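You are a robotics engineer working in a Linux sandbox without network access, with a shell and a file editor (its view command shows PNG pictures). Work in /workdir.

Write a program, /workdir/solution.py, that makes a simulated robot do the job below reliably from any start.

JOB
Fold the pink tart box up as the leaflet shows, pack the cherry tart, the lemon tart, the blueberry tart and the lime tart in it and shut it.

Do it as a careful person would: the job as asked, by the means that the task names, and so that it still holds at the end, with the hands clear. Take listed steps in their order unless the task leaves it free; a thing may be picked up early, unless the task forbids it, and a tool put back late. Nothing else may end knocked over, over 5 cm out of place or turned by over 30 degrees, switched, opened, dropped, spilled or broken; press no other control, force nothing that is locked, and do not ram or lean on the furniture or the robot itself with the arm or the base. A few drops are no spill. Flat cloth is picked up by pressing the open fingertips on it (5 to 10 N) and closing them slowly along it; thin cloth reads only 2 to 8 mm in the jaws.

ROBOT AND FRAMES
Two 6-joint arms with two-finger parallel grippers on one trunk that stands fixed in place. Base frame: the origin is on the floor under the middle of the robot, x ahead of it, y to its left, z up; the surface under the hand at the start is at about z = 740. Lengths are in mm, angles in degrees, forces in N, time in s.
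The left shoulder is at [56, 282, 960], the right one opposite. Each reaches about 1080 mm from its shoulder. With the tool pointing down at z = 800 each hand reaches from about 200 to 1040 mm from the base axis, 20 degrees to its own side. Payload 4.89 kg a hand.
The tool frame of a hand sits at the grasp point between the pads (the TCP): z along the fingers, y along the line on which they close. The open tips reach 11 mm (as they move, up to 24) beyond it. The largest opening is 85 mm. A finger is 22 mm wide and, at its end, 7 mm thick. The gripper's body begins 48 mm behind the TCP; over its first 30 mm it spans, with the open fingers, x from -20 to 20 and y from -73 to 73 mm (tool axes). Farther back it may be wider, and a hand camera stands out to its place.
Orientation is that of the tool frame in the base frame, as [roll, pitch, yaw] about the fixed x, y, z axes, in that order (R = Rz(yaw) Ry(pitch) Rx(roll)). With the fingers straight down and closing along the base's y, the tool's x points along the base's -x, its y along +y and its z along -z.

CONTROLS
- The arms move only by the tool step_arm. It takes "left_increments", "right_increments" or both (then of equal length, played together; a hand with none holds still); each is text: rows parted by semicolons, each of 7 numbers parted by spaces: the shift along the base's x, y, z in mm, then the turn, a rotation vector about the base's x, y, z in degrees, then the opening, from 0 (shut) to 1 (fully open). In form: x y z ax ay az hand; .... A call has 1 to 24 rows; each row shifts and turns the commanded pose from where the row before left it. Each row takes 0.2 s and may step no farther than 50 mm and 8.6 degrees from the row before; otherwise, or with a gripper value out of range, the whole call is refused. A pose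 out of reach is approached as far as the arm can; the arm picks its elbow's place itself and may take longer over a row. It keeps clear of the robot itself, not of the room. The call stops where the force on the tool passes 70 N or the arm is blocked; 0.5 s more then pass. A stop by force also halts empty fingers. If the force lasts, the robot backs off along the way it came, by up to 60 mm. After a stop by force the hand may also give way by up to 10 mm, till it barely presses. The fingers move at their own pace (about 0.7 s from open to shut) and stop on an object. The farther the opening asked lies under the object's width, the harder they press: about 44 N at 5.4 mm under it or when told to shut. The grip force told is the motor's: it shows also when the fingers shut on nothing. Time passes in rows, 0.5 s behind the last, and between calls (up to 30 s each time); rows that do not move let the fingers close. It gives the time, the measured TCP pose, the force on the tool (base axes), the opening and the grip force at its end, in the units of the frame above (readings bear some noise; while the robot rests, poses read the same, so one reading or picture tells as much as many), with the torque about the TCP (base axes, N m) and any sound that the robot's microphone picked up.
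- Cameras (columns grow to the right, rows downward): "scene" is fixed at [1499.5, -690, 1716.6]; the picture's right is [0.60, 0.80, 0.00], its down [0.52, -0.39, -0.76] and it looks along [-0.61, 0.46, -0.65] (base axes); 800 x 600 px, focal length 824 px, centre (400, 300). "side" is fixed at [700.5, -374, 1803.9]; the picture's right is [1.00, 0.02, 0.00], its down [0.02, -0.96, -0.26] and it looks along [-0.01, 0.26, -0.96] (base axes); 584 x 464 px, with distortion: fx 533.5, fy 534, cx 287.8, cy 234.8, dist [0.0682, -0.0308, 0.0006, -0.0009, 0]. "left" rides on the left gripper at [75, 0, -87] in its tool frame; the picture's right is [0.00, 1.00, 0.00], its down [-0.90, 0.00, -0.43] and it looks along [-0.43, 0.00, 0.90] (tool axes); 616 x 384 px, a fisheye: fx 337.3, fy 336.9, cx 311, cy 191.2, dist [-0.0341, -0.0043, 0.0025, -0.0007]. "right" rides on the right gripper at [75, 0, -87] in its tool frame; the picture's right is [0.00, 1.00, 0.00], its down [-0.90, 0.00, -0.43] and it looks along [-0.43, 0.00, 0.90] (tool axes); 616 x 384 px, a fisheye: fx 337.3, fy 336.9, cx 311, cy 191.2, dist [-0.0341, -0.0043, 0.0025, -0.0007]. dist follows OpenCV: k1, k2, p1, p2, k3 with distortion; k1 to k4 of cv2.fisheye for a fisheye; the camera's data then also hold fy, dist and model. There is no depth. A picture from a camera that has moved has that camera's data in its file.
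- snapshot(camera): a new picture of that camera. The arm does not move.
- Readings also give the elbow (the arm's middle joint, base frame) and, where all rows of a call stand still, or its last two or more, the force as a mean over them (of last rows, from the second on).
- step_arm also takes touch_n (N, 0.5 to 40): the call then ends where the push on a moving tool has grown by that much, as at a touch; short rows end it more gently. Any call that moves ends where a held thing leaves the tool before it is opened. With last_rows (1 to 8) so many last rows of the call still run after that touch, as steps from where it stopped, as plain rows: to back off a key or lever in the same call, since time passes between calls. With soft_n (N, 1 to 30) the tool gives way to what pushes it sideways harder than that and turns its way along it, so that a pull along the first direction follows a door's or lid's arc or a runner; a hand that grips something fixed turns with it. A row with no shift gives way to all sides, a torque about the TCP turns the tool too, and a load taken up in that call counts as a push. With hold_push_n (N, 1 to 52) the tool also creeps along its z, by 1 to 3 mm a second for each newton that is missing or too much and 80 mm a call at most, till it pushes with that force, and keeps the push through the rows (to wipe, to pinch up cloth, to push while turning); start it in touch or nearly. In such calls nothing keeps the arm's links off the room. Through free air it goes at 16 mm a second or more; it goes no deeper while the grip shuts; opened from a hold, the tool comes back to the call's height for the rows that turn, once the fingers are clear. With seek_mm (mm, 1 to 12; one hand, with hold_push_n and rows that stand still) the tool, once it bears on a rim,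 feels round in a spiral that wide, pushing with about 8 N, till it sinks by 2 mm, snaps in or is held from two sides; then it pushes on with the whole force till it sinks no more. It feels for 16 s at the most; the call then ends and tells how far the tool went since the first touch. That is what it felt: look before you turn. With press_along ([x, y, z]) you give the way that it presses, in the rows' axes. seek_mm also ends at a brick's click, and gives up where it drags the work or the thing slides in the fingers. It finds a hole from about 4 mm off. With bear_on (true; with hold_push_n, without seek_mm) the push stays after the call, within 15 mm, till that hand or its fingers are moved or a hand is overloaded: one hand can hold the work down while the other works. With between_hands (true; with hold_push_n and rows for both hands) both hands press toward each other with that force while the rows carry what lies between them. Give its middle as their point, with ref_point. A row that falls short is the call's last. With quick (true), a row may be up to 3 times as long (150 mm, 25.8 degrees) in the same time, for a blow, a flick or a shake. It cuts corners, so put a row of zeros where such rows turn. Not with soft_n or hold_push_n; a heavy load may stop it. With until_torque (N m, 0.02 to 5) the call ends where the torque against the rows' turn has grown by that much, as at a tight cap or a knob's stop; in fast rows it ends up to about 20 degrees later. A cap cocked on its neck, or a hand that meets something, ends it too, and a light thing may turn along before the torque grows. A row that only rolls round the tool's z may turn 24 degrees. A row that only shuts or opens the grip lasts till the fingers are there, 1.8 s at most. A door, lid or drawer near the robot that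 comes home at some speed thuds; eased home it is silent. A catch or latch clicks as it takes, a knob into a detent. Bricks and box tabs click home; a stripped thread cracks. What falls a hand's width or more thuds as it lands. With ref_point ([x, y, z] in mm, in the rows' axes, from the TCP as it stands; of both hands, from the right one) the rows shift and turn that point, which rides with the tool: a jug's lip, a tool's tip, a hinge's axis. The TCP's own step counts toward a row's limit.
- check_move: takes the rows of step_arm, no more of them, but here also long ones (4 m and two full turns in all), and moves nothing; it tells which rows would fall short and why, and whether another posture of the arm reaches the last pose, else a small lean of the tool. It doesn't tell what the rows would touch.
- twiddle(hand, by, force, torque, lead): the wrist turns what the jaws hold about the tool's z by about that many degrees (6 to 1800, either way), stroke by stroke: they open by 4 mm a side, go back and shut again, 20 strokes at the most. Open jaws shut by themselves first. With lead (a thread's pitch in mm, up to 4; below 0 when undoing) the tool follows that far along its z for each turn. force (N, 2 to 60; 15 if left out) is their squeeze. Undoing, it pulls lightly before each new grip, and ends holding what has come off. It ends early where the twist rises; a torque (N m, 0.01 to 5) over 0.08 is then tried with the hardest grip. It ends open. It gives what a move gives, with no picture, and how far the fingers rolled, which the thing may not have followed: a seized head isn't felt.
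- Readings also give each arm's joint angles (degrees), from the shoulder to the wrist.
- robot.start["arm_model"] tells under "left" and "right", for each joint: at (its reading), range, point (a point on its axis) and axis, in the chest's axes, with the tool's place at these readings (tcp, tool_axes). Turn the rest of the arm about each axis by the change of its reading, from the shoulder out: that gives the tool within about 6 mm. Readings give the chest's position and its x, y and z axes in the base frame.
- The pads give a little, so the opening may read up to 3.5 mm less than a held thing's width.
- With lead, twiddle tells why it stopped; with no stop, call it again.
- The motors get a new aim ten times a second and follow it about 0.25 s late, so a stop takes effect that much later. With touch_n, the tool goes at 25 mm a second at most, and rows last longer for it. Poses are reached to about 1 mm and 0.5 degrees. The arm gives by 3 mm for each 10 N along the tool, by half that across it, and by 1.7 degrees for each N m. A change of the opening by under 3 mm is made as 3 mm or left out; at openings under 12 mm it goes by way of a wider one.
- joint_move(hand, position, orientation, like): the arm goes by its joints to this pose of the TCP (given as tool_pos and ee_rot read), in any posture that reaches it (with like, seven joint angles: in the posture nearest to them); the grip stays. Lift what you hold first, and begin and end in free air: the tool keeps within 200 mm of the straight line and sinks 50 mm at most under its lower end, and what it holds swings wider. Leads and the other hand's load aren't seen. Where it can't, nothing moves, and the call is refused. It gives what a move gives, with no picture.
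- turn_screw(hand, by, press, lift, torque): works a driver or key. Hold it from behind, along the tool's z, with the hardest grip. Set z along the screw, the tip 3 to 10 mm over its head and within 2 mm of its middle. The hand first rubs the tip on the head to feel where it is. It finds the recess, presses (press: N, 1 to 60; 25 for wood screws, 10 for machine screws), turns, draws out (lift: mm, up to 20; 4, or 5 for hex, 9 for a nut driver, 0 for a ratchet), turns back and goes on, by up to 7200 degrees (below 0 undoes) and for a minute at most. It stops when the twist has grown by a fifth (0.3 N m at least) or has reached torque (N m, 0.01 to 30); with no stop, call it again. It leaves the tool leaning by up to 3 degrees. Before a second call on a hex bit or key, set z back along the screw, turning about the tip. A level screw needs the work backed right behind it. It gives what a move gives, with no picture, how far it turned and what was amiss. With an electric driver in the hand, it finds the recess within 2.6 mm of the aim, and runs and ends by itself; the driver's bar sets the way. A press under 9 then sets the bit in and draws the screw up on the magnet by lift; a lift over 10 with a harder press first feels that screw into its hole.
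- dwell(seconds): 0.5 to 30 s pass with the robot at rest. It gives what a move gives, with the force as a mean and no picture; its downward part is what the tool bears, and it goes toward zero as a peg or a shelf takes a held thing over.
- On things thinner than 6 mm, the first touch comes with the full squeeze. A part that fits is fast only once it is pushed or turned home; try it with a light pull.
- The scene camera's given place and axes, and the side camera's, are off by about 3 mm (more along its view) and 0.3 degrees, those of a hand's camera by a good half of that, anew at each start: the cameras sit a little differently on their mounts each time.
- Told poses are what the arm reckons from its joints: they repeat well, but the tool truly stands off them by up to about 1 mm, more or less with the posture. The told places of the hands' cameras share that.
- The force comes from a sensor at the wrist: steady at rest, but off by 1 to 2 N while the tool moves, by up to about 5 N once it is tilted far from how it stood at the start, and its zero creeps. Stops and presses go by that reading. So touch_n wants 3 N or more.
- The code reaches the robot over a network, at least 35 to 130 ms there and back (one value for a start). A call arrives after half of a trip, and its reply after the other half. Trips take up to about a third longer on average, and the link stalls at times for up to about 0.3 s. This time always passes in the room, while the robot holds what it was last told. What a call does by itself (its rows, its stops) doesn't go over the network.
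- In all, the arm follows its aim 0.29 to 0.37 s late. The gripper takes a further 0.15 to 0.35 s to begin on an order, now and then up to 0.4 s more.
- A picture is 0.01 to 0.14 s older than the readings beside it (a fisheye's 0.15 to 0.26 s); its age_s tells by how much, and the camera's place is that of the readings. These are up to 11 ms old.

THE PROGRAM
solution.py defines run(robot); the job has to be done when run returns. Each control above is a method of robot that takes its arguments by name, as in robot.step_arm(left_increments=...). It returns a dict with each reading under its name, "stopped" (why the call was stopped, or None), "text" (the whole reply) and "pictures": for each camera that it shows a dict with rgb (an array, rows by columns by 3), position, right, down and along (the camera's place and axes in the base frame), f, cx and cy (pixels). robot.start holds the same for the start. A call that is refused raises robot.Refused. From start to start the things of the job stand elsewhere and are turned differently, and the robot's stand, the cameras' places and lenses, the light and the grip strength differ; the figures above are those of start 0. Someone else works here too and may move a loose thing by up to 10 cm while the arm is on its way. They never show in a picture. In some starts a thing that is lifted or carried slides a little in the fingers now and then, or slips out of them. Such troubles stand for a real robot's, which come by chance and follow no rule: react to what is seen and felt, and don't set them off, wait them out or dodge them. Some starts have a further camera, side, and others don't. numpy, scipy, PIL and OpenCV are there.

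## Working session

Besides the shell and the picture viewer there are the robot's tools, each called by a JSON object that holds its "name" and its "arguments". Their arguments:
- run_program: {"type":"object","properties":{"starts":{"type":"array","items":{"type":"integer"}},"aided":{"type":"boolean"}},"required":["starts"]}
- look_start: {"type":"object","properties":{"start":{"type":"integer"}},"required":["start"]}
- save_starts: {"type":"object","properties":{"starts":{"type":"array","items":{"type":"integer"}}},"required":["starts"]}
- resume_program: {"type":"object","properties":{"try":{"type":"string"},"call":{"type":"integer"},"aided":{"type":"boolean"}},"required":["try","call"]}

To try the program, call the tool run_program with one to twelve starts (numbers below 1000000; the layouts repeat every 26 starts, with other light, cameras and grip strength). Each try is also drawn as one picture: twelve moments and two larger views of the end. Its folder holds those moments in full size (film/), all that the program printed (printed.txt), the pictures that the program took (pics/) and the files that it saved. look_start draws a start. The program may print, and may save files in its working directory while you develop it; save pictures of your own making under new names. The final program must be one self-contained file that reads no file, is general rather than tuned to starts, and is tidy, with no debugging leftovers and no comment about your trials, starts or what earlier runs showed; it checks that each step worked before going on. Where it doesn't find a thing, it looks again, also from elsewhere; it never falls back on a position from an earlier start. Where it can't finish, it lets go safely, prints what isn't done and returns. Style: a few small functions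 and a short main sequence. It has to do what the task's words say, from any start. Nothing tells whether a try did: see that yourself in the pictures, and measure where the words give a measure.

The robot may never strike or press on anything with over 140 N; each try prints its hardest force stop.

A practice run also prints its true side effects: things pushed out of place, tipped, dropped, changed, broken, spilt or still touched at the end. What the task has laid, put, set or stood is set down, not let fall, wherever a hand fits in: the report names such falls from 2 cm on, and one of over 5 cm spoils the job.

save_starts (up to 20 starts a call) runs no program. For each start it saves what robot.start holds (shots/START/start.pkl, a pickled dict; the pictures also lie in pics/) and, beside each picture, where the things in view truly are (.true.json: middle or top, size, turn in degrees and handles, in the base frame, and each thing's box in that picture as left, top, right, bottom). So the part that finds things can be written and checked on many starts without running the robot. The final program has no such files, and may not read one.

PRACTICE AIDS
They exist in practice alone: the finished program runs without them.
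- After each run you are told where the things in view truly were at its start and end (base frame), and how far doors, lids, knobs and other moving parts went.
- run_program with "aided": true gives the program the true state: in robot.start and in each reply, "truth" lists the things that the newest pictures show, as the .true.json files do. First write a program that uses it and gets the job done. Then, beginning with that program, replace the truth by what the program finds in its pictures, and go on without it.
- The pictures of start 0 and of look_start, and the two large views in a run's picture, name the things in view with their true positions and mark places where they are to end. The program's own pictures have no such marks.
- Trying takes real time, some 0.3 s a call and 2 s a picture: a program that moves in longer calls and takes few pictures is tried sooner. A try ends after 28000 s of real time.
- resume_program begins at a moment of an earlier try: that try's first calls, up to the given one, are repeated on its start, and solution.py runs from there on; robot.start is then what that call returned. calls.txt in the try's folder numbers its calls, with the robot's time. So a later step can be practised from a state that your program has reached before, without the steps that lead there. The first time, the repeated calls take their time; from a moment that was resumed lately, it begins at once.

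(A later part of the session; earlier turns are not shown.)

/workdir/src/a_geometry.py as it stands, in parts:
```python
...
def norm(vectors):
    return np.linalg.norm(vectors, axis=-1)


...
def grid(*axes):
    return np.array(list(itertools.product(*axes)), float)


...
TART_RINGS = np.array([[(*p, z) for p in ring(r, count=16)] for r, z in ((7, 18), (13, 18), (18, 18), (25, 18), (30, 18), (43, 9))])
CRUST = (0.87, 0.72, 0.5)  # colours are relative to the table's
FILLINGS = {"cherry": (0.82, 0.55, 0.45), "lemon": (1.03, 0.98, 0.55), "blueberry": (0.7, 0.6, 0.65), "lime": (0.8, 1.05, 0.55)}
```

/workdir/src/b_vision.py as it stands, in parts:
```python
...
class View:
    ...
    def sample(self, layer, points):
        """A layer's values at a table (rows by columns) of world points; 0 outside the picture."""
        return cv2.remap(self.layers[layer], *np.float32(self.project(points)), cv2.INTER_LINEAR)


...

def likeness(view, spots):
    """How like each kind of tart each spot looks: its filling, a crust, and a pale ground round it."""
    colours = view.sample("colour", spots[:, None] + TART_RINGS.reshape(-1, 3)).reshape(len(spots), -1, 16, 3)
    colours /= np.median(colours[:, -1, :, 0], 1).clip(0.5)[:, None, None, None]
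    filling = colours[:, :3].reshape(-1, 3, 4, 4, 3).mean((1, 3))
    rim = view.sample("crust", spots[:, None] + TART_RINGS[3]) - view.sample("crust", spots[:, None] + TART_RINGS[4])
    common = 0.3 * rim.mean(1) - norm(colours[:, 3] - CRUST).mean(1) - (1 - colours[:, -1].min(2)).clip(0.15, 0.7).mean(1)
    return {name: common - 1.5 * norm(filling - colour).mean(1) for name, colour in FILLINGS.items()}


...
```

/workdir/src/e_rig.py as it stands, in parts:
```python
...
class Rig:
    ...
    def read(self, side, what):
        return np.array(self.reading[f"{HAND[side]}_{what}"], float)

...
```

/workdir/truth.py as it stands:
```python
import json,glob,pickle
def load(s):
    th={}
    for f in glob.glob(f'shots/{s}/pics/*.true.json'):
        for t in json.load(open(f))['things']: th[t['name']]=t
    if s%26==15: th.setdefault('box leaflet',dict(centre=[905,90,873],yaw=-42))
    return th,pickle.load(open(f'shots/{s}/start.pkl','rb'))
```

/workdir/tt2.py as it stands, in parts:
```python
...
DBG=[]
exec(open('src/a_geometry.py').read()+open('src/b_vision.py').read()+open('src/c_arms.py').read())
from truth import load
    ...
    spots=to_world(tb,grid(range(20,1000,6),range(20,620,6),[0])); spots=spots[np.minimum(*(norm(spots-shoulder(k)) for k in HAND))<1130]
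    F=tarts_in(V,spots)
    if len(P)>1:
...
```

```bash
cd /workdir && python3 - <<'E'
s=open('src/b_vision.py').read()
s=s[:s.index('def likeness')]+'''def likeness(view, spots, names):
    """How like the named tarts each spot looks: a filling, a crust, and a pale ground round it."""
    colours = view.sample("colour", spots[:, None] + TART_RINGS.reshape(-1, 3)).reshape(len(spots), -1, 16, 3)
    colours /= np.median(colours[:, -1, :, 0], 1).clip(0.5)[:, None, None, None]
    quarters = colours[:, :3].reshape(-1, 3, 4, 4, 3).mean((1, 3))
    rim = view.sample("crust", spots[:, None] + TART_RINGS[3]) - view.sample("crust", spots[:, None] + TART_RINGS[4])
    unlike = lambda seen, colour: norm((seen - colour) @ (np.eye(3) - 0.17)).mean(1)  # hue counts more than shade
    ground = (1 - colours[:, -1].min(2)).clip(0.15, 0.6).mean(1)
    return [0.3 * rim.mean(1) - unlike(colours[:, 3], CRUST) - ground - 1.5 * unlike(quarters, FILLINGS[n]) for n in names]


def tarts_in(views, spots, names):
    """Those of the named tarts that are seen at any of the spots."""
    scores, found = np.array([likeness(view, spots, names) for view in views]), {}
    while scores.max() > -0.6:
        view, name, spot = np.unravel_index(scores.argmax(), scores.shape)
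        near = spots[spot] + grid(range(-6, 7), range(-6, 7), [0])
        fine = likeness(views[view], near, names)[name]
        DBG.append((near[fine.argmax()], fine.max(), names[name], views[view].camera['position'][2]))
        if fine.max() > -0.4:
            found[names[name]] = near[fine.argmax()]
        scores[:, name] = scores[..., norm(spots - spots[spot]) < 45] = -1
    return found
'''
open('src/b_vision.py','w').write(s)
s=open('tt2.py').read()
s=s.replace("F=tarts_in(V,spots)","F=tarts_in(V,spots,list(T)); far=spots[np.min([norm(spots-t) for t in T.values()],0)>50]; sc=np.array([likeness(v,far,list(T)) for v in V]); i=np.unravel_index(sc.argmax(),sc.shape); bad.append((round(float(sc.max()),2),s,len(P),'none',i[0],i[1],far[i[2]].round()))")
open('tt2.py','w').write(s)
E
time python3 tt2.py
```

```text
3 3 {'cherry': None, 'lemon': 9, 'blueberry': 5, 'lime': 6}
7 3 {'cherry': None, 'lemon': 7, 'blueberry': 6, 'lime': 4}
17 3 {'cherry': 13, 'lemon': None, 'blueberry': 4, 'lime': 5}
20 3 {'cherry': None, 'lemon': 13, 'blueberry': 3, 'lime': 11}
21 3 {'cherry': None, 'lemon': 5, 'blueberry': 2, 'lime': 4}
25 3 {'cherry': 35, 'lemon': 9, 'blueberry': 4, 'lime': 5}
47 4 {'cherry': 535, 'lemon': 7, 'blueberry': 545, 'lime': 11}
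('blueberry', False) 36 [-0.17 -0.16 -0.11 -0.02  0.11]
('blueberry', True) 3 [-0.17 -0.15 -0.08  0.06  0.07]
('cherry', False) 33 [-0.52 -0.36 -0.18 -0.06  0.16]
('cherry', True) 8 [-0.54 -0.44 -0.23  0.05  0.14]
('lemon', False) 37 [-0.54 -0.37 -0.21 -0.15  0.12]
('lemon', True) 6 [-0.4  -0.34 -0.16 -0.11  0.  ]
('lime', False) 37 [-0.32 -0.24 -0.15 -0.04  0.12]
('lime', True) 3 [-0.55 -0.5  -0.37 -0.11  0.08]
-0.02 47 4 blueberry [ 359. -103.] 545 1207
-0.34 47 4 cherry [868.  61.] 535 1211
-0.35 12 3 none 1 2 [684. 150.   0.]
-0.35 25 3 cherry [ 289. -219.] 35 1435
-0.36 5 3 none 1 2 [731. 410.   0.]
-0.36 8 3 none 1 2 [739. 267.   0.]
-0.37 1 3 none 1 2 [604. 248.   0.]
-0.37 20 3 none 0 2 [506. 317.   0.]
0ch 1.0/0.14; 1ch 5.0/-0.21; 13ch 0.9/0.09; 16ch 1.5/-0.00; 16le 0.8/0.00; 20ch 1.0/0.14; 20le 0.9/-0.14; 20le 1.7/-0.08; 20bl 0.9/0.06; 20li 1.8/0.08; 1ch 5.6/-0.25; 1le 5.9/-0.16; 1bl 6.7/-0.17; 40ch 0.8/0.13; 40le 1.6/-0.40; 40le 1.4/-0.03; 40ch 16.3/-0.54; 40bl 3.3/0.07; 40li 14.9/-0.55; 40li 1.7/-0.11
real	0m45.871s
user	0m44.397s
sys	0m3.390s
```

```bash
cd /workdir
for r in 024 025 026 027 028; do echo "## $r"; sed -n '/^def run/,$p' runs/${r}_start13/solution.py | cut -c1-260; done | tail -32; cut -c1-140 runs/028_start13/log.txt
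```

```text
    for w in (20,16,12,8,4,0):
        d.go('pinch%d'%w,right=[([-83,v,9],R,w)]*4)
    d.go('open',right=[([-83,v,9],R,30)]*4+[([-83,v,70],R,30)])
    d.go('up',right=[([-20,-10,90],frame([-.4,0,-1],[0,-1,0]),85)]); d.snap(h); d.snap('scene'); d.dwell()
## 027
def run(robot):
    d=Dev(robot); d.n=81; s=-1; h='right'; v=-3; z=0
    d.show=('fw','wt','iw','ls')
    d.snap('right'); d.setbox()
    for u in range(-59,-84,-3):
        if d.go('push',right=[([u,v,8],RT(s,8,18),0)]*3,step=4): break
    d.P(d.r['text']); d.P(list(d.r))
    R=RT(s)
    d.go('rel',right=[([-55,v,15],RT(s,0,12),0),([-60,v,75],R,0)]); d.setbox()
    d.go('',right=[([-82,v,70],R,0)])
    for z in (54,48,42,36): d.go('top',right=[([-83,v,z],R,0)]*3,step=5)
    d.go('up',right=[([-83,v,80],R,0)]); d.snap(h); d.dwell()
    for n in ('inner wall','wall top','front wall','box'): d.P(d.T[n])
## 028
def run(robot):
    d=Dev(robot); d.n=91; s=-1; h='right'; v=-3; z=0
    d.show=('fw','wt','iw','ls')
    d.snap('right'); d.setbox()
    t=d.tip(h); R=d.B.inv()*d.cmd[h][1]
    for k in range(1,6):
        if d.go('push',right=[(t-[2.5*k,0,0],R,0)]*3,step=4): break
    R=RT(s)
    d.go('rel',right=[([-45,v,18],RT(s,0,12),0),([-50,v,75],R,0)]*1+[([-50,v,75],R,0)]*3); d.setbox(); d.cmd[h][:2]=pose(d.r,h)
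    d.go('',right=[([-82,v,70],R,0)])
    for z in (54,50,46,40): d.go('top',right=[([-83,v,z],R,0)]*3,step=5)
    d.go('up',right=[([-83,v,80],R,0)]); d.snap(h); d.dwell()
    for n in ('inner wall','wall top'): d.P(d.T[n])
93 push r[-69.9 -4.4 10.7] w0/17 F[27 3 2] | 0 0 1 -92 0 fw=90 iw=108 ls=90 wt=72
94 push r[-70.4 -4.2 10.7] w0/17 F[31 3 2] | -1 -0 1 -92 0 fw=90 iw=107 ls=89 wt=73
95 push r[-72.3 -3.8 10.9] w0/17 F[34 5 1] | -2 -0 1 -93 0 fw=90 iw=106 ls=89 wt=74
96 push r[-74.0 -3.3 10.6] w0/16 F[36 7 0] | -4 -1 1 -93 0 fw=90 iw=106 ls=89 wt=75
97 push r[-75.9 -3.2 10.7] w0/17 F[38 9 0] | -6 -1 1 -94 0 fw=90 iw=105 ls=89 wt=75
98 rel r[-59.6 -3.9 70.3] w0/17 F[0 -1 0] | -5 -1 1 -94 0 fw=90 iw=102 ls=89 wt=77
100 top r[-82.4 -2.6 54.7] w0/17 F[1 -0 3] | 1 0 1 -94 0 fw=90 iw=101 ls=89 wt=78
101 top r[-82.4 -2.5 54.2] w0/15 F[2 -1 10] | 1 0 1 -94 0 fw=90 iw=98 ls=89 wt=81 heard: click, click ('heard', 'click, click')
102 top r[-81.9 -2.7 53.9] w0/11 F[-1 -2 19] | 1 1 1 -94 0 fw=90 iw=98 ls=89 wt=82
103 top r[-80.8 -2.3 53.3] w0/11 F[-2 -5 33] | 1 1 1 -94 0 fw=90 iw=90 ls=89 wt=89
104 up r[-83.4 -3.0 80.1] w0/17 F[-0 -0 0] | 1 1 1 -94 0 fw=89 iw=90 ls=89 wt=89
106 dwell l[37.3 45.1 3.2] w0/11 F[-15 -2 50] r[-83.4 -3.0 80.2] w0/17 F[-0 -0 -0] | 2 1 1 -94 0 fw=89 iw=90 ls=89 wt=89
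{'name': 'pink tart box inner wall', 'centre': [505.0, -135.0, 767.0], 'handles': [[505.0, -135.0, 750.0]], 'moves': 'turns', 'axis': [0.07,
{'name': 'pink tart box wall top', 'centre': [501.0, -135.0, 793.0], 'moves': 'turns', 'axis': [0.07, 1.0, 0.0], 'pivot': [498.0, -134.0, 79
```

```bash
cd /workdir && ls && cat B L && wc -l src/* && cat src/a_geometry.py src/b_vision.py
```

```text
B
L
__pycache__
cam.py
devlib.py
exp.py
exp_nudge.py
exp_shut.py
harness.py
kin.py
layouts.pkl
leaf.npy
pics
plot.py
runs
shots
solution.py
src
start0
steps.py
summ.py
t.py
tp.py
truth.py
tt.py
tt2.py
tv.py
v.png
#!/bin/bash
cd /workdir; cat src/*.py harness.py $1 > solution.py; python3 -m py_compile solution.py
#!/bin/bash
D=$(ls -d /workdir/runs/* | tail -1); echo $D; date; tail -n ${1:-200} $D/log.txt
  131 src/a_geometry.py
   90 src/b_vision.py
   85 src/c_arms.py
   93 src/d_plan.py
   82 src/e_rig.py
  481 total
"""Fold the pink tart box, pack the four tarts in it and shut it.

A thing's pose is (x, y, heading). Its own frame has u along the heading, v to the left and z up
from the table. The box's frame lies in the middle of its floor, with u toward the lid.
"""
import itertools

import cv2
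import numpy as np
from scipy.spatial.transform import Rotation

TABLE_Z = 740.0
LEFT, RIGHT = 1, -1
HAND = {LEFT: "left", RIGHT: "right"}
WORLD = np.zeros(3)


class Failed(Exception):
    """A step could not be done."""


# ---------------------------------------------------------------- geometry

def vec(*values):
    return np.array(values, float)


def sin(degrees):
    return np.sin(np.radians(degrees))


def cos(degrees):
    return np.cos(np.radians(degrees))


def norm(vectors):
    return np.linalg.norm(vectors, axis=-1)


def wrap(degrees):
    return (degrees + 180) % 360 - 180


def grid(*axes):
    return np.array(list(itertools.product(*axes)), float)


def to_world(pose, points):
    """Points of a thing's frame in the world's. Poses and points broadcast."""
    (x, y, heading), (u, v, z) = (np.moveaxis(np.asarray(a, float), -1, 0) for a in (pose, points))
    c, s = cos(heading), sin(heading)
    return np.stack(np.broadcast_arrays(x + c * u - s * v, y + s * u + c * v, z), -1)


def to_local(pose, points):
    return to_world(pose * vec(0, 0, -1), points - pose * vec(1, 1, 0))


def outline(corners, z=0.0, spacing=14):
    """Points along a convex polygon's edges, and the same points moved 1 mm outward."""
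    corners, rows = np.array(corners, float), []
    for a, b in zip(corners, np.roll(corners, -1, 0)):
        count = max(1, round(norm(b - a) / spacing))
        out = vec(b[1] - a[1], a[0] - b[0]) / norm(b - a)
        out *= np.sign(out @ (a - corners.mean(0)))
        rows += [[[*p, z], [*p + out, z]] for p in a + np.outer(np.arange(count) + 0.5, b - a) / count]
    return np.array(rows)


def ring(radius, centre=(0, 0), count=12):
    angles = np.arange(count) * 360 / count
    return np.c_[cos(angles), sin(angles)] * radius + centre


# ---------------------------------------------------------------- the things

CARD, WALL, LID = 3.0, 50.8, 162.5
SIDE_V, EAR_U, FRONT_U, BACK_U, WING_V = 81.3, 83.3, -86.8, 87.0, 76.7
FLAP_U = BACK_U + WALL + LID


def strip(u0, half0, u1, half1):
    return [(u0, -half0), (u1, -half1), (u1, half1), (u0, half0)]


# name: (parent, a point of the crease, the way from the crease to the free edge, corners)
PANELS = {
    "front": (None, (FRONT_U, 0), (-1, 0), strip(FRONT_U, 83, -140, 83)),
    "inner wall": ("front", (-140, 0), (-1, 0), strip(-140, 78, -194, 78)),
    "back": (None, (BACK_U, 0), (1, 0), strip(BACK_U, 83, BACK_U + WALL, 83)),
    "lid": ("back", (BACK_U + WALL, 0), (1, 0), strip(BACK_U + WALL, 78, FLAP_U, 78)),
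    "flap": ("lid", (FLAP_U, 0), (1, 0), strip(FLAP_U, 72, 345, 61)),
}
for _side, _name in HAND.items():
    PANELS[f"{_name} side"] = (None, (0, _side * SIDE_V), (0, _side), vec(1, _side) * [
        (-EAR_U, SIDE_V), (EAR_U, SIDE_V), (EAR_U, 133), (-EAR_U, 133)])
    PANELS[f"{_name} wing"] = ("lid", (225, _side * WING_V), (0, _side), vec(1, _side) * [
        (144, 78), (155, 98), (190, 121), (279, 121), (295, 78)])
    for _end, _where in ((-1, "front"), (1, "back")):
        PANELS[f"{_name} {_where} ear"] = (f"{_name} side", (_end * EAR_U, 0), (_end, 0), vec(_end, _side) * [
            (EAR_U, 85), (142, 85), (142, 122), (122, 132), (EAR_U, 132)])


def panel_edges(name, folds):
    """A panel's outline in the box's frame, with the creases bent by the angles in folds."""
    edges = outline(PANELS[name][3], CARD).reshape(-1, 3)
    while name:
        parent, (u, v), (du, dv), _ = PANELS[name]
        crease = vec(u, v, CARD / 2)
        edges = crease + Rotation.from_rotvec(vec(dv, -du, 0) * folds.get(name, 0), degrees=True).apply(edges - crease)
        name = parent
    return edges.reshape(-1, 2, 3)


def box_edges(folds):
    return np.concatenate([panel_edges(name, folds) for name in PANELS])


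# The leaflet's frame lies in the middle of its foot. The board leans toward +v.
BOARD_HALF, BOARD_LENGTH, BOARD_UP = 210, 305, vec(0, 0.495, 0.869)
DRAWINGS = [ring(29, (u, up), 8) for u in (-150, -50, 50, 151) for up in (140, 225)] + [
    [(69, 12), (133, 12), (133, 82), (69, 82)], [(-146, 45), (-94, 14), (-54, 52), (-105, 87)]]
LEAFLET_EDGES = np.concatenate([outline(d) for d in DRAWINGS])[..., :2] @ [(1, 0, 0), BOARD_UP]

# The table's frame lies in its near right corner.
TABLE_EDGES = np.array([e for e in outline([(0, 0), (900, 0), (900, 500), (0, 500)], spacing=25) if min(e[0, :2]) == 0])

TART_RADIUS = 27.5
TART_RINGS = np.array([[(*p, z) for p in ring(r, count=16)] for r, z in ((7, 18), (13, 18), (18, 18), (25, 18), (30, 18), (43, 9))])
CRUST = (0.87, 0.72, 0.5)  # colours are relative to the table's
FILLINGS = {"cherry": (0.82, 0.55, 0.45), "lemon": (1.03, 0.98, 0.55), "blueberry": (0.7, 0.6, 0.65), "lime": (0.8, 1.05, 0.55)}


# ---------------------------------------------------------------- seeing

class View:
    """A picture, with its colours taken relative to the table's."""

    def __init__(self, picture):
        self.camera = picture
        rgb = cv2.GaussianBlur(picture["rgb"].astype(np.float32), (0, 0), 0.8)
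        r, g, b = cv2.split(rgb)
        magenta = (r + b - 2 * g) / (r + g + b + 30)
        lit = r > 0.7 * np.percentile(r, 97)
        wood = lit & (magenta < np.percentile(magenta[lit], 8) + 0.015)
        self.colour = rgb / np.median(rgb[wood], axis=0)
        bright = np.clip((self.colour[..., 0] - 0.58) * 8, -1, 1)
        visible = np.clip((self.colour[..., 0] - 0.2) * 8, 0, 1)
        pink = np.clip((magenta - np.median(magenta[wood]) - 0.065) * 25, -1, 1)
        warm = np.log(np.sqrt(self.colour[..., 0] + 0.1) / (self.colour[..., 2] + 0.3))
        crust = np.clip((warm - cv2.GaussianBlur(warm, (0, 0), 6)) * 25, -1, 1)
        self.layers = {"pink": pink * visible, "bright": bright, "crust": crust * visible, "colour": self.colour}

    def project(self, points):
        c = self.camera
        rays = (points + vec(0, 0, TABLE_Z) - c["position"]) @ np.transpose([c["right"], c["down"], c["along"]])
        x, y, z = np.moveaxis(rays, -1, 0)
        x, y, k = x / np.maximum(z, 1), y / np.maximum(z, 1), c.get("dist")
        r2 = x * x + y * y + 1e-12
        if c.get("model") == "fisheye":
            angle = np.arctan(np.sqrt(r2))
            scale = angle * np.polyval([*k[::-1], 1], angle ** 2) / np.sqrt(r2)
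            x, y = x * scale, y * scale
        elif k is not None:
            scale = np.polyval([k[4], k[1], k[0], 1], np.minimum(r2, 1))
            x, y = x * scale, y * scale
        return c["f"] * x + c["cx"] - 0.5, c.get("fy", c["f"]) * y + c["cy"] - 0.5

    def sample(self, layer, points):
        """A layer's values at a table (rows by columns) of world points; 0 outside the picture."""
        return cv2.remap(self.layers[layer], *np.float32(self.project(points)), cv2.INTER_LINEAR)


def contrast(views, layer, edges, poses, reach):
    """For each pose, how clearly the layer is set inside the edges and clear outside them."""
    step = (edges[:, 1] - edges[:, 0]) * reach
    inside, outside = (to_world(poses[:, None], edges[:, 0] + k * step) for k in (-1, 1))
    return np.mean([np.minimum(v.sample(layer, inside), -v.sample(layer, outside)).clip(0) for v in views], (0, 2))


def fit(views, layer, edges, poses, step):
    """Narrow a grid of poses, step mm apart, down to the one that fits best; gives it and its score."""
    around = grid(*[(-1, 0, 1)] * 3) * vec(1, 1, 0.25)
    while True:
        scores = contrast(views, layer, edges, poses, max(step, 1.2))
        if step < 0.4:
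            pose = poses[scores.argmax()]
            return pose, max(contrast([view], layer, edges, pose[None], 2.5)[0] for view in views)
        step /= 2
        best = poses[np.argsort(-scores)[:40 if step > 2 else 4]]
        poses = np.unique((best[:, None] + around * step).reshape(-1, 3), axis=0)


def poses_around(pose, span_u, span_v, span_heading, step):
    offsets = grid(*(np.arange(-(s // k), s // k + 1) * k for s, k in ((span_u, step), (span_v, step), (span_heading, step / 4))))
    return to_world(pose, offsets) + vec(0, 0, pose[2])


def likeness(view, spots, names):
    """How like the named tarts each spot looks: a filling, a crust, and a pale ground round it."""
    colours = view.sample("colour", spots[:, None] + TART_RINGS.reshape(-1, 3)).reshape(len(spots), -1, 16, 3)
    colours /= np.median(colours[:, -1, :, 0], 1).clip(0.5)[:, None, None, None]
    quarters = colours[:, :3].reshape(-1, 3, 4, 4, 3).mean((1, 3))
    rim = view.sample("crust", spots[:, None] + TART_RINGS[3]) - view.sample("crust", spots[:, None] + TART_RINGS[4])
    unlike = lambda seen, colour: norm((seen - colour) @ (np.eye(3) - 0.17)).mean(1)  # hue counts more than shade
    ground = (1 - colours[:, -1].min(2)).clip(0.15, 0.6).mean(1)
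    return [0.3 * rim.mean(1) - unlike(colours[:, 3], CRUST) - ground - 1.5 * unlike(quarters, FILLINGS[n]) for n in names]


def tarts_in(views, spots, names):
    """Those of the named tarts that are seen at any of the spots."""
    scores, found = np.array([likeness(view, spots, names) for view in views]), {}
    while scores.max() > -0.6:
        view, name, spot = np.unravel_index(scores.argmax(), scores.shape)
        near = spots[spot] + grid(range(-6, 7), range(-6, 7), [0])
        fine = likeness(views[view], near, names)[name]
        DBG.append((near[fine.argmax()], fine.max(), names[name], views[view].camera['position'][2]))
        if fine.max() > -0.4:
            found[names[name]] = near[fine.argmax()]
        scores[:, name] = scores[..., norm(spots - spots[spot]) < 45] = -1
    return found
```

```bash
cd /workdir && cat src/c_arms.py src/d_plan.py src/e_rig.py harness.py
```

```text
# ---------------------------------------------------------------- the arms' reach

DOWN = Rotation.from_euler("y", 180, degrees=True)
FINGERTIP = vec(0, 0, 24)
LOW, HIGH = 100, 340  # heights that clear the box's walls, and the leaflet


def aim(u, v, z, yaw=0, lean=(0, 0), opening=0):
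    """A hand's pose: the place of the shut fingertips, the way its top leans in degrees, and its
    yaw, which is 0 with the camera toward -u."""
    return vec(u, v, z, *lean, yaw, opening)


def beside(side, u, v, z, out=0, forward=0, opening=0):
    """An aim with the camera turned to the hand's own side, so that both hands fit side by side."""
    return aim(u, v, z, -90 * side, (forward, side * out), opening)


def parked(side):
    return aim(430, 440 * side, HIGH + 20, opening=85)


def placed(frame, aims):
    """Aims of a thing's frame in the world's."""
    aims, spin = np.asarray(aims), frame * vec(0, 0, 1)
    tips = to_world(frame, aims[..., :3])
    return np.concatenate([tips, to_world(spin, aims[..., 3:6]) + spin, aims[..., 6:] + 0 * tips[..., :1]], -1)


def orientation(aims):
    lean = Rotation.from_rotvec(np.cross([0, 0, 1], aims[..., 3:6]), degrees=True)
    return lean * Rotation.from_rotvec(aims[..., 3:6] * vec(0, 0, 1), degrees=True) * DOWN


def shoulder(side):
    return vec(60, 420 * side, 220)


def bearing(vectors):
    return np.degrees(np.arctan2(vectors[..., 1], vectors[..., 0]))


def arm_shape(side, aims):
    """For each aim: balls that cover the arm (centres, radii), and the mm of reach to spare."""
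    turn, tips, up = orientation(aims), aims[:, :3], vec(0, 0, 1)
    wrist = tips + turn.apply([0, 0, -266])
    span = (wrist - shoulder(side))[:, :2]
    swing = bearing(span) + side * np.degrees(np.arcsin(134 / norm(span).clip(135)))
    ahead = np.c_[cos(swing), sin(swing), 0 * swing]
    out = side * np.cross(up, ahead)
    link = side * np.cross(turn.apply(up), out)
    link /= norm(link)[:, None]
    cuff = wrist - 100 * link + 127 * out
    stretch = norm(cuff - shoulder(side))
    rise = np.arcsin((cuff - shoulder(side))[:, 2] / stretch) + np.arccos(((stretch ** 2 + 425 ** 2 - 392 ** 2) / (850 * stretch)).clip(-1, 1))
    elbow = shoulder(side) + 425 * (np.cos(rise)[:, None] * ahead + np.sin(rise)[:, None] * up)
    tool = lambda x, y, z: tips + turn.apply(np.stack(np.broadcast_arrays(x, y, z), -1))
    limbs = [(shoulder(side) - 138 * out, elbow - 138 * out, 55), (elbow, cuff, 40), (cuff + 20 * out, wrist - 100 * link, 40),
             (wrist, tool(0, 0, -120), 42), (tool(0, -50, -94), tool(0, 50, -94), 23), (tool(0, 0, -120), tool(75, 0, -120), 28),
             (tool(0, -aims[:, 6] / 2, -12), tool(0, aims[:, 6] / 2, -12), 14)]
    centres = np.concatenate([np.linspace(a, b, 5, axis=1) for a, b, _ in limbs], 1)
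    spare = np.min([2 * (816 - stretch), stretch - 170, 5 * (175 - abs(aims[:, 5] - swing))], 0)
    return centres, np.repeat([radius for *_, radius in limbs], 5), spare


def arm_room(side, aims, leaflet, tarts=()):
    """For each aim, the mm to spare before the arm runs out of reach or meets the leaflet or a tart."""
    centres, radii, spare = arm_shape(side, aims)
    local = to_local(leaflet, centres)
    board = local.clip(-BOARD_HALF, BOARD_HALF) * vec(1, 0, 0) + (local @ BOARD_UP).clip(0, BOARD_LENGTH)[..., None] * BOARD_UP
    gaps = [norm(local - board)] + [norm(centres - tart) - TART_RADIUS - 4 for tart in tarts]
    return np.minimum(spare, (np.min(gaps, 0) - radii).min(1))


def arms_apart(left_aims, right_aims):
    (left, radii, _), (right, _, _) = arm_shape(LEFT, left_aims), arm_shape(RIGHT, right_aims)
    return (norm(left[:, :, None] - right[:, None]) - radii - radii[:, None]).min((1, 2))


def above(side, pose, height):
    """The aim raised to a height, and drawn in if the arm is stretched far."""
    rise, inward = max(0, height - pose[2]), (shoulder(side) - pose[:3])[:2]
    return pose + aim(*inward / norm(inward) * 0.35 * rise * (norm(inward) > 850), rise)


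# ---------------------------------------------------------------- planning

MIDDLE = vec(75, 0, 0)  # of the flat blank
CRAMPED_AIMS = np.array([
    (beside(LEFT, 0, 151, 0), beside(RIGHT, 0, -151, 0)),
    (beside(LEFT, 232, 139, 0), beside(RIGHT, -125, -110, 26, 5)),
    (beside(LEFT, 35, 0, 0, 10), aim(-211, 0, 0)),
    (beside(LEFT, 35, 0, 0, 10), beside(RIGHT, -183, 0, 8, 0, -30)),
    (beside(LEFT, 60, -125, LOW, 25), aim(-211, 0, 0)),
    (beside(LEFT, 220, 45, LOW, 10), beside(RIGHT, 232, -139, 0)),
    (beside(LEFT, 190, 20, 0, 10), aim(363, -10, 0, 180)),
    (aim(-100, 0, 35, 0, (-30, 10)), aim(343, 0, 20)),
    (aim(-100, 0, 60, 0, (-8, 0)), beside(RIGHT, 48, 0, 68, 10))])


def outside(pose, points, low, high):
    """How far the points lie outside a rectangle in a thing's frame."""
    local = to_local(pose, points)[..., :2]
    return norm(local - local.clip(low, high))


def best(choices, margins, enough, cost, what):
    """The choice with the widest margins; among those that have enough, the cheapest."""
    margin = np.min(margins, 0)
    index = (np.minimum(margin, enough) - cost).argmax()
    if margin[index] < 0:
        raise Failed(f"no room {what}")
    return choices[index]


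def plan_work_pose(table, leaflet):
    """Where both arms get at all of the blank."""
    offsets = grid(range(150, 440, 15), range(90, 280, 15), range(-20, 31, 4))
    poses = to_world(table, offsets) + table * vec(0, 0, 1)
    borne = to_local(table, to_world(poses[:, None], [(-130, -90, 0), (-130, 90, 0), (280, -70, 0)]))
    poses = poses[borne[..., :2].min((1, 2)) > 0]
    margins = []
    for left, right in CRAMPED_AIMS:
        left, right = placed(poses, left), placed(poses, right)
        margins += [arm_room(LEFT, left, leaflet), arm_room(RIGHT, right, leaflet), arms_apart(left, right)]
    return best(poses, margins, 40, -np.minimum(margins, 80).mean(0), "to fold the box")


def slide(start, goal, count=12):
    """The blank's poses as it slides from start to goal, turning about its middle."""
    middles = np.linspace(*(to_world(p, MIDDLE) + p * vec(0, 0, 1) for p in (start, goal)), count)
    return to_world(middles, -MIDDLE) + middles * vec(0, 0, 1)


def plan_hauls(table, box, work):
    """The blank's stops on its way to the work pose. A half turn is made at the table's edge."""
    if abs(wrap(box[2] - work[2])) < 80:
        return [work]
    pivot = to_world(table, [to_local(table, work)[0] + MIDDLE[0], 90, table[2]])
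    stops = [pivot + vec(0, 0, turn) for turn in (170, 85)]
    return [to_world(stop, vec(0, 0, stop[2]) - MIDDLE) for stop in stops] + [work]


def spot_margins(spots, table, leaflet, sweep, tarts):
    """The room that tarts at these spots leave to the table's edges and to all that happens on it."""
    u, v, _ = to_local(table, spots).T
    return [u - 40, v - 40, 880 - norm(spots - shoulder(RIGHT) * vec(1, 1, 0)),
            outside(leaflet, spots, (-BOARD_HALF, 0), (BOARD_HALF, 200)) - 50,
            outside(sweep[:, None], spots, (-180, -125), (330, 125)).min(0) - 50,
            outside(sweep[-1], spots, (-225, -165), (375, 165)) - 35] + [norm(spots - tart) - 70 for tart in tarts]


def tart_aims(spots, yaws, tilts):
    """Open jaws round tarts. The hand tilts toward its camera, so both pads stay level."""
    x, y, _ = np.transpose(spots)
    return np.stack(np.broadcast_arrays(x, y, 2 + 9 * sin(abs(tilts)), -tilts * cos(yaws), -tilts * sin(yaws), yaws, 72), -1)


def plan_grip(side, tart, leaflet, others):
    """The yaw (against the arm's bearing) and the least tilt with which a hand gets at a tart."""
    grips = grid(range(-180, 181, 5), (0, 15, 25, 35, -45, -52, -58))
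    aims = tart_aims(tart, grips[:, 0] + bearing(tart - shoulder(side)), grips[:, 1])
    return best(grips, [arm_room(side, aims, leaflet, others) - 6], 25, abs(grips) @ (0.01, 0.2), "to grip the tart")


def gripping(side, spots, grip):
    return tart_aims(spots, grip[0] + bearing(spots - shoulder(side)), grip[1])


def plan_spot(tart, grip, table, leaflet, sweep, others):
    """A place out of the way where the right hand can set a tart down."""
    spots = to_world(table, grid(range(45, 800, 10), range(45, 560, 10), [0]))
    aims = gripping(RIGHT, spots, grip)
    margins = spot_margins(spots, table, leaflet, sweep, others)
    margins += [arm_room(RIGHT, aims, leaflet, others) - 5, arms_apart(parked(LEFT)[None], aims) - 30]
    return best(spots, margins, 15, norm(spots - tart) / 100, "to put the tart aside")


# ---------------------------------------------------------------- the robot

class Rig:
    """The robot, and what it knows of the things on the table."""

    def __init__(self, robot):
        self.robot, self.reading = robot, robot.start
        self.aims = {side: parked(side) for side in HAND}
        self.table = self.leaflet = self.box = None
        self.tarts, self.folds = {}, {}
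        for side in HAND:
            self.take_measured_aim(side)

    def read(self, side, what):
        return np.array(self.reading[f"{HAND[side]}_{what}"], float)

    def turn(self, side):
        return Rotation.from_euler("xyz", self.read(side, "ee_rot"), degrees=True)

    def tip(self, side):
        return self.read(side, "tool_pos") + self.turn(side).apply(FINGERTIP) - vec(0, 0, TABLE_Z)

    def force(self, side):
        """The force on a hand, in the box's axes."""
        return to_local(self.box * vec(0, 0, 1), self.read(side, "contact_force"))

    def take_measured_aim(self, side):
        top, pose = self.turn(side).apply([0, 0, -1]), self.aims[side].copy()
        pose[:5] = *self.tip(side), *np.degrees(top[:2] / np.sinc(np.arccos(min(top[2], 1)) / np.pi))
        pose[5] -= (orientation(pose).inv() * self.turn(side)).as_rotvec(degrees=True)[2]
        self.aims[side] = pose

    def move(self, side, aims, step=35, **options):
        """Take one hand through aims in the world's frame. Tells whether a touch ended the move."""
        path = [self.aims[side]]
        for goal in aims:
            change = goal - path[-1]
            count = int(np.ceil(max(1, norm(change[:3]) / step, norm(change[3:6]) / 7)))
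            path += [np.append(pose[:6], goal[6]) for pose in np.linspace(path[-1], goal, count + 1)[1:]]
        path = np.array(path)
        turns = orientation(path)
        rows = np.c_[np.diff(path[:, :3] - turns.apply(FINGERTIP), axis=0),
                     (turns[1:] * turns[:-1].inv()).as_rotvec(degrees=True), path[1:, 6] / 85]
        self.aims[side] = path[-1]
        for first in range(0, len(rows), 24):
            text = ";".join(" ".join(f"{value:.4f}" for value in row) for row in rows[first:first + 24])
            self.reading = self.robot.step_arm(**{f"{HAND[side]}_increments": text}, **options)
            short = "out of reach" in self.reading["text"]
            if short or self.reading["stopped"]:
                self.aims[side] = path[min(first + 12, len(rows))]
                self.take_measured_aim(side)
                if short or "touch_n" not in options:
                    raise Failed(f"the {HAND[side]} arm stopped: {self.reading['stopped'] or 'out of reach'}")
                return True
        return False

    def work(self, side, aims, step=35, **options):
        """The same, for aims in the box's frame."""
        return self.move(side, placed(self.box, aims), step, **options)

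    def rise(self, side, height=LOW):
        """Lift a hand. A press leaves its aim deeper than it was told, so the aim is read anew."""
        pose = self.aims[side]
        if pose[2] < height - 20:
            self.move(side, [above(side, pose, pose[2] + z) for z in (6, 12, 20)] + [above(side, pose, height)] * 4)
            self.take_measured_aim(side)

    def travel(self, side, goal, height=LOW):
        """Go up, across and down to an aim in the world's frame."""
        self.rise(side, height)
        height = max(height, self.aims[side][2], goal[2])
        self.move(side, [above(side, self.aims[side], height), above(side, goal, height), goal], 40)

    def park(self, *sides):
        for side in sides:
            self.travel(side, parked(side))

    def look(self, *cameras):
        self.reading = self.robot.dwell(seconds=0.5)
        return [View(self.robot.snapshot(camera=camera)["pictures"][camera]) for camera in cameras]

# ======== dev harness
import pickle as _pk, sys as _sys, traceback as _tb
_LOG=open('log.txt','w'); TR={}; FRESH=set(); PICS=[]; _seen=set(); VERB=[1]
def P(*a,**k): print(*a,**k,file=_LOG,flush=True)
_f=lambda v,k=0:' '.join('%.*f'%(k,x) for x in v)
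_ab=lambda n:''.join(x[0] for x in n.split())
def tbox(): b=TR['box']; return vec(*b['centre'][:2],b['yaw']+90)
def ttart(n): return vec(*TR[n+' tart']['centre'][:2],0)
class Spy:
    n=0; rig=None
    def __init__(s,robot): s.r=robot; s.start=robot.start; s.Refused=robot.Refused; s.upd(s.start)
    def upd(s,r):
        FRESH.clear()
        for t in r.get('truth',[]):
            n=t['name'].replace('pink tart box','').strip() or 'box'; TR[n]=t; FRESH.add(n)
    def __getattr__(s,name):
        def call(**k):
            r=getattr(s.r,name)(**k); Spy.n+=1; s.upd(r)
            st=[f for f in _tb.extract_stack()[:-1] if f.name not in('move','work','<listcomp>','<lambda>')]
            if name=='snapshot': PICS.append((Spy.n,k['camera'],st[-2].name,r['pictures'][k['camera']],dict(TR)))
            if name=='step_arm':
                rig=_sys._getframe(1).f_locals['self']; rig.reading=r; side=LEFT if 'left_increments' in k else RIGHT; Spy.rig=rig
                ex=[l[:160] for l in r['text'].split('\n') if not l.startswith(('t:','left_','right_','chest','left joints','right joints','stops so','hardest')) and ('as was asked' not in l) and 'touch_n' not in k]
                if r.get('heard'): ex.append(r['heard'])
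                if ex or VERB[0] and st[-1].name not in('rise','travel'):
                    fr=rig.box if rig.box is not None and _sys._getframe(2).f_code.co_name=='work' else WORLD
                    o=[Spy.n,st[-1].name,f"{HAND[side][0]}[{_f(to_local(fr,rig.tip(side)),1)}] w{rig.read(side,'gripper_width'):.0f}/{rig.read(side,'finger_force'):.1f} F[{_f(to_local(fr*vec(0,0,1),rig.read(side,'contact_force')))}]"]
                    if 'box' in TR and fr is not WORLD:
                        o+=['|',_f([*to_local(fr,tbox())[:2],wrap(tbox()[2]-fr[2])]),'t%d'%TR['box']['tilt'] if TR['box']['tilt']>2 else '']
                        for n,t in sorted(TR.items()):
                            if 'now' in t and n in FRESH and abs(t['now']-_last.get(n,0))>2.5: o.append(f"{_ab(n)}={t['now']:.0f}"); _last[n]=t['now']
                    P(*o,*ex)
            return r
        return call
_last={}
def run(robot,_main=globals().get('run')):
    try: (globals().get('dev') or _main)(Spy(robot))
    except Exception: P(_tb.format_exc()[-900:])
    finally: _pk.dump(PICS,open('pics.pkl','wb')); P('calls',Spy.n)
```

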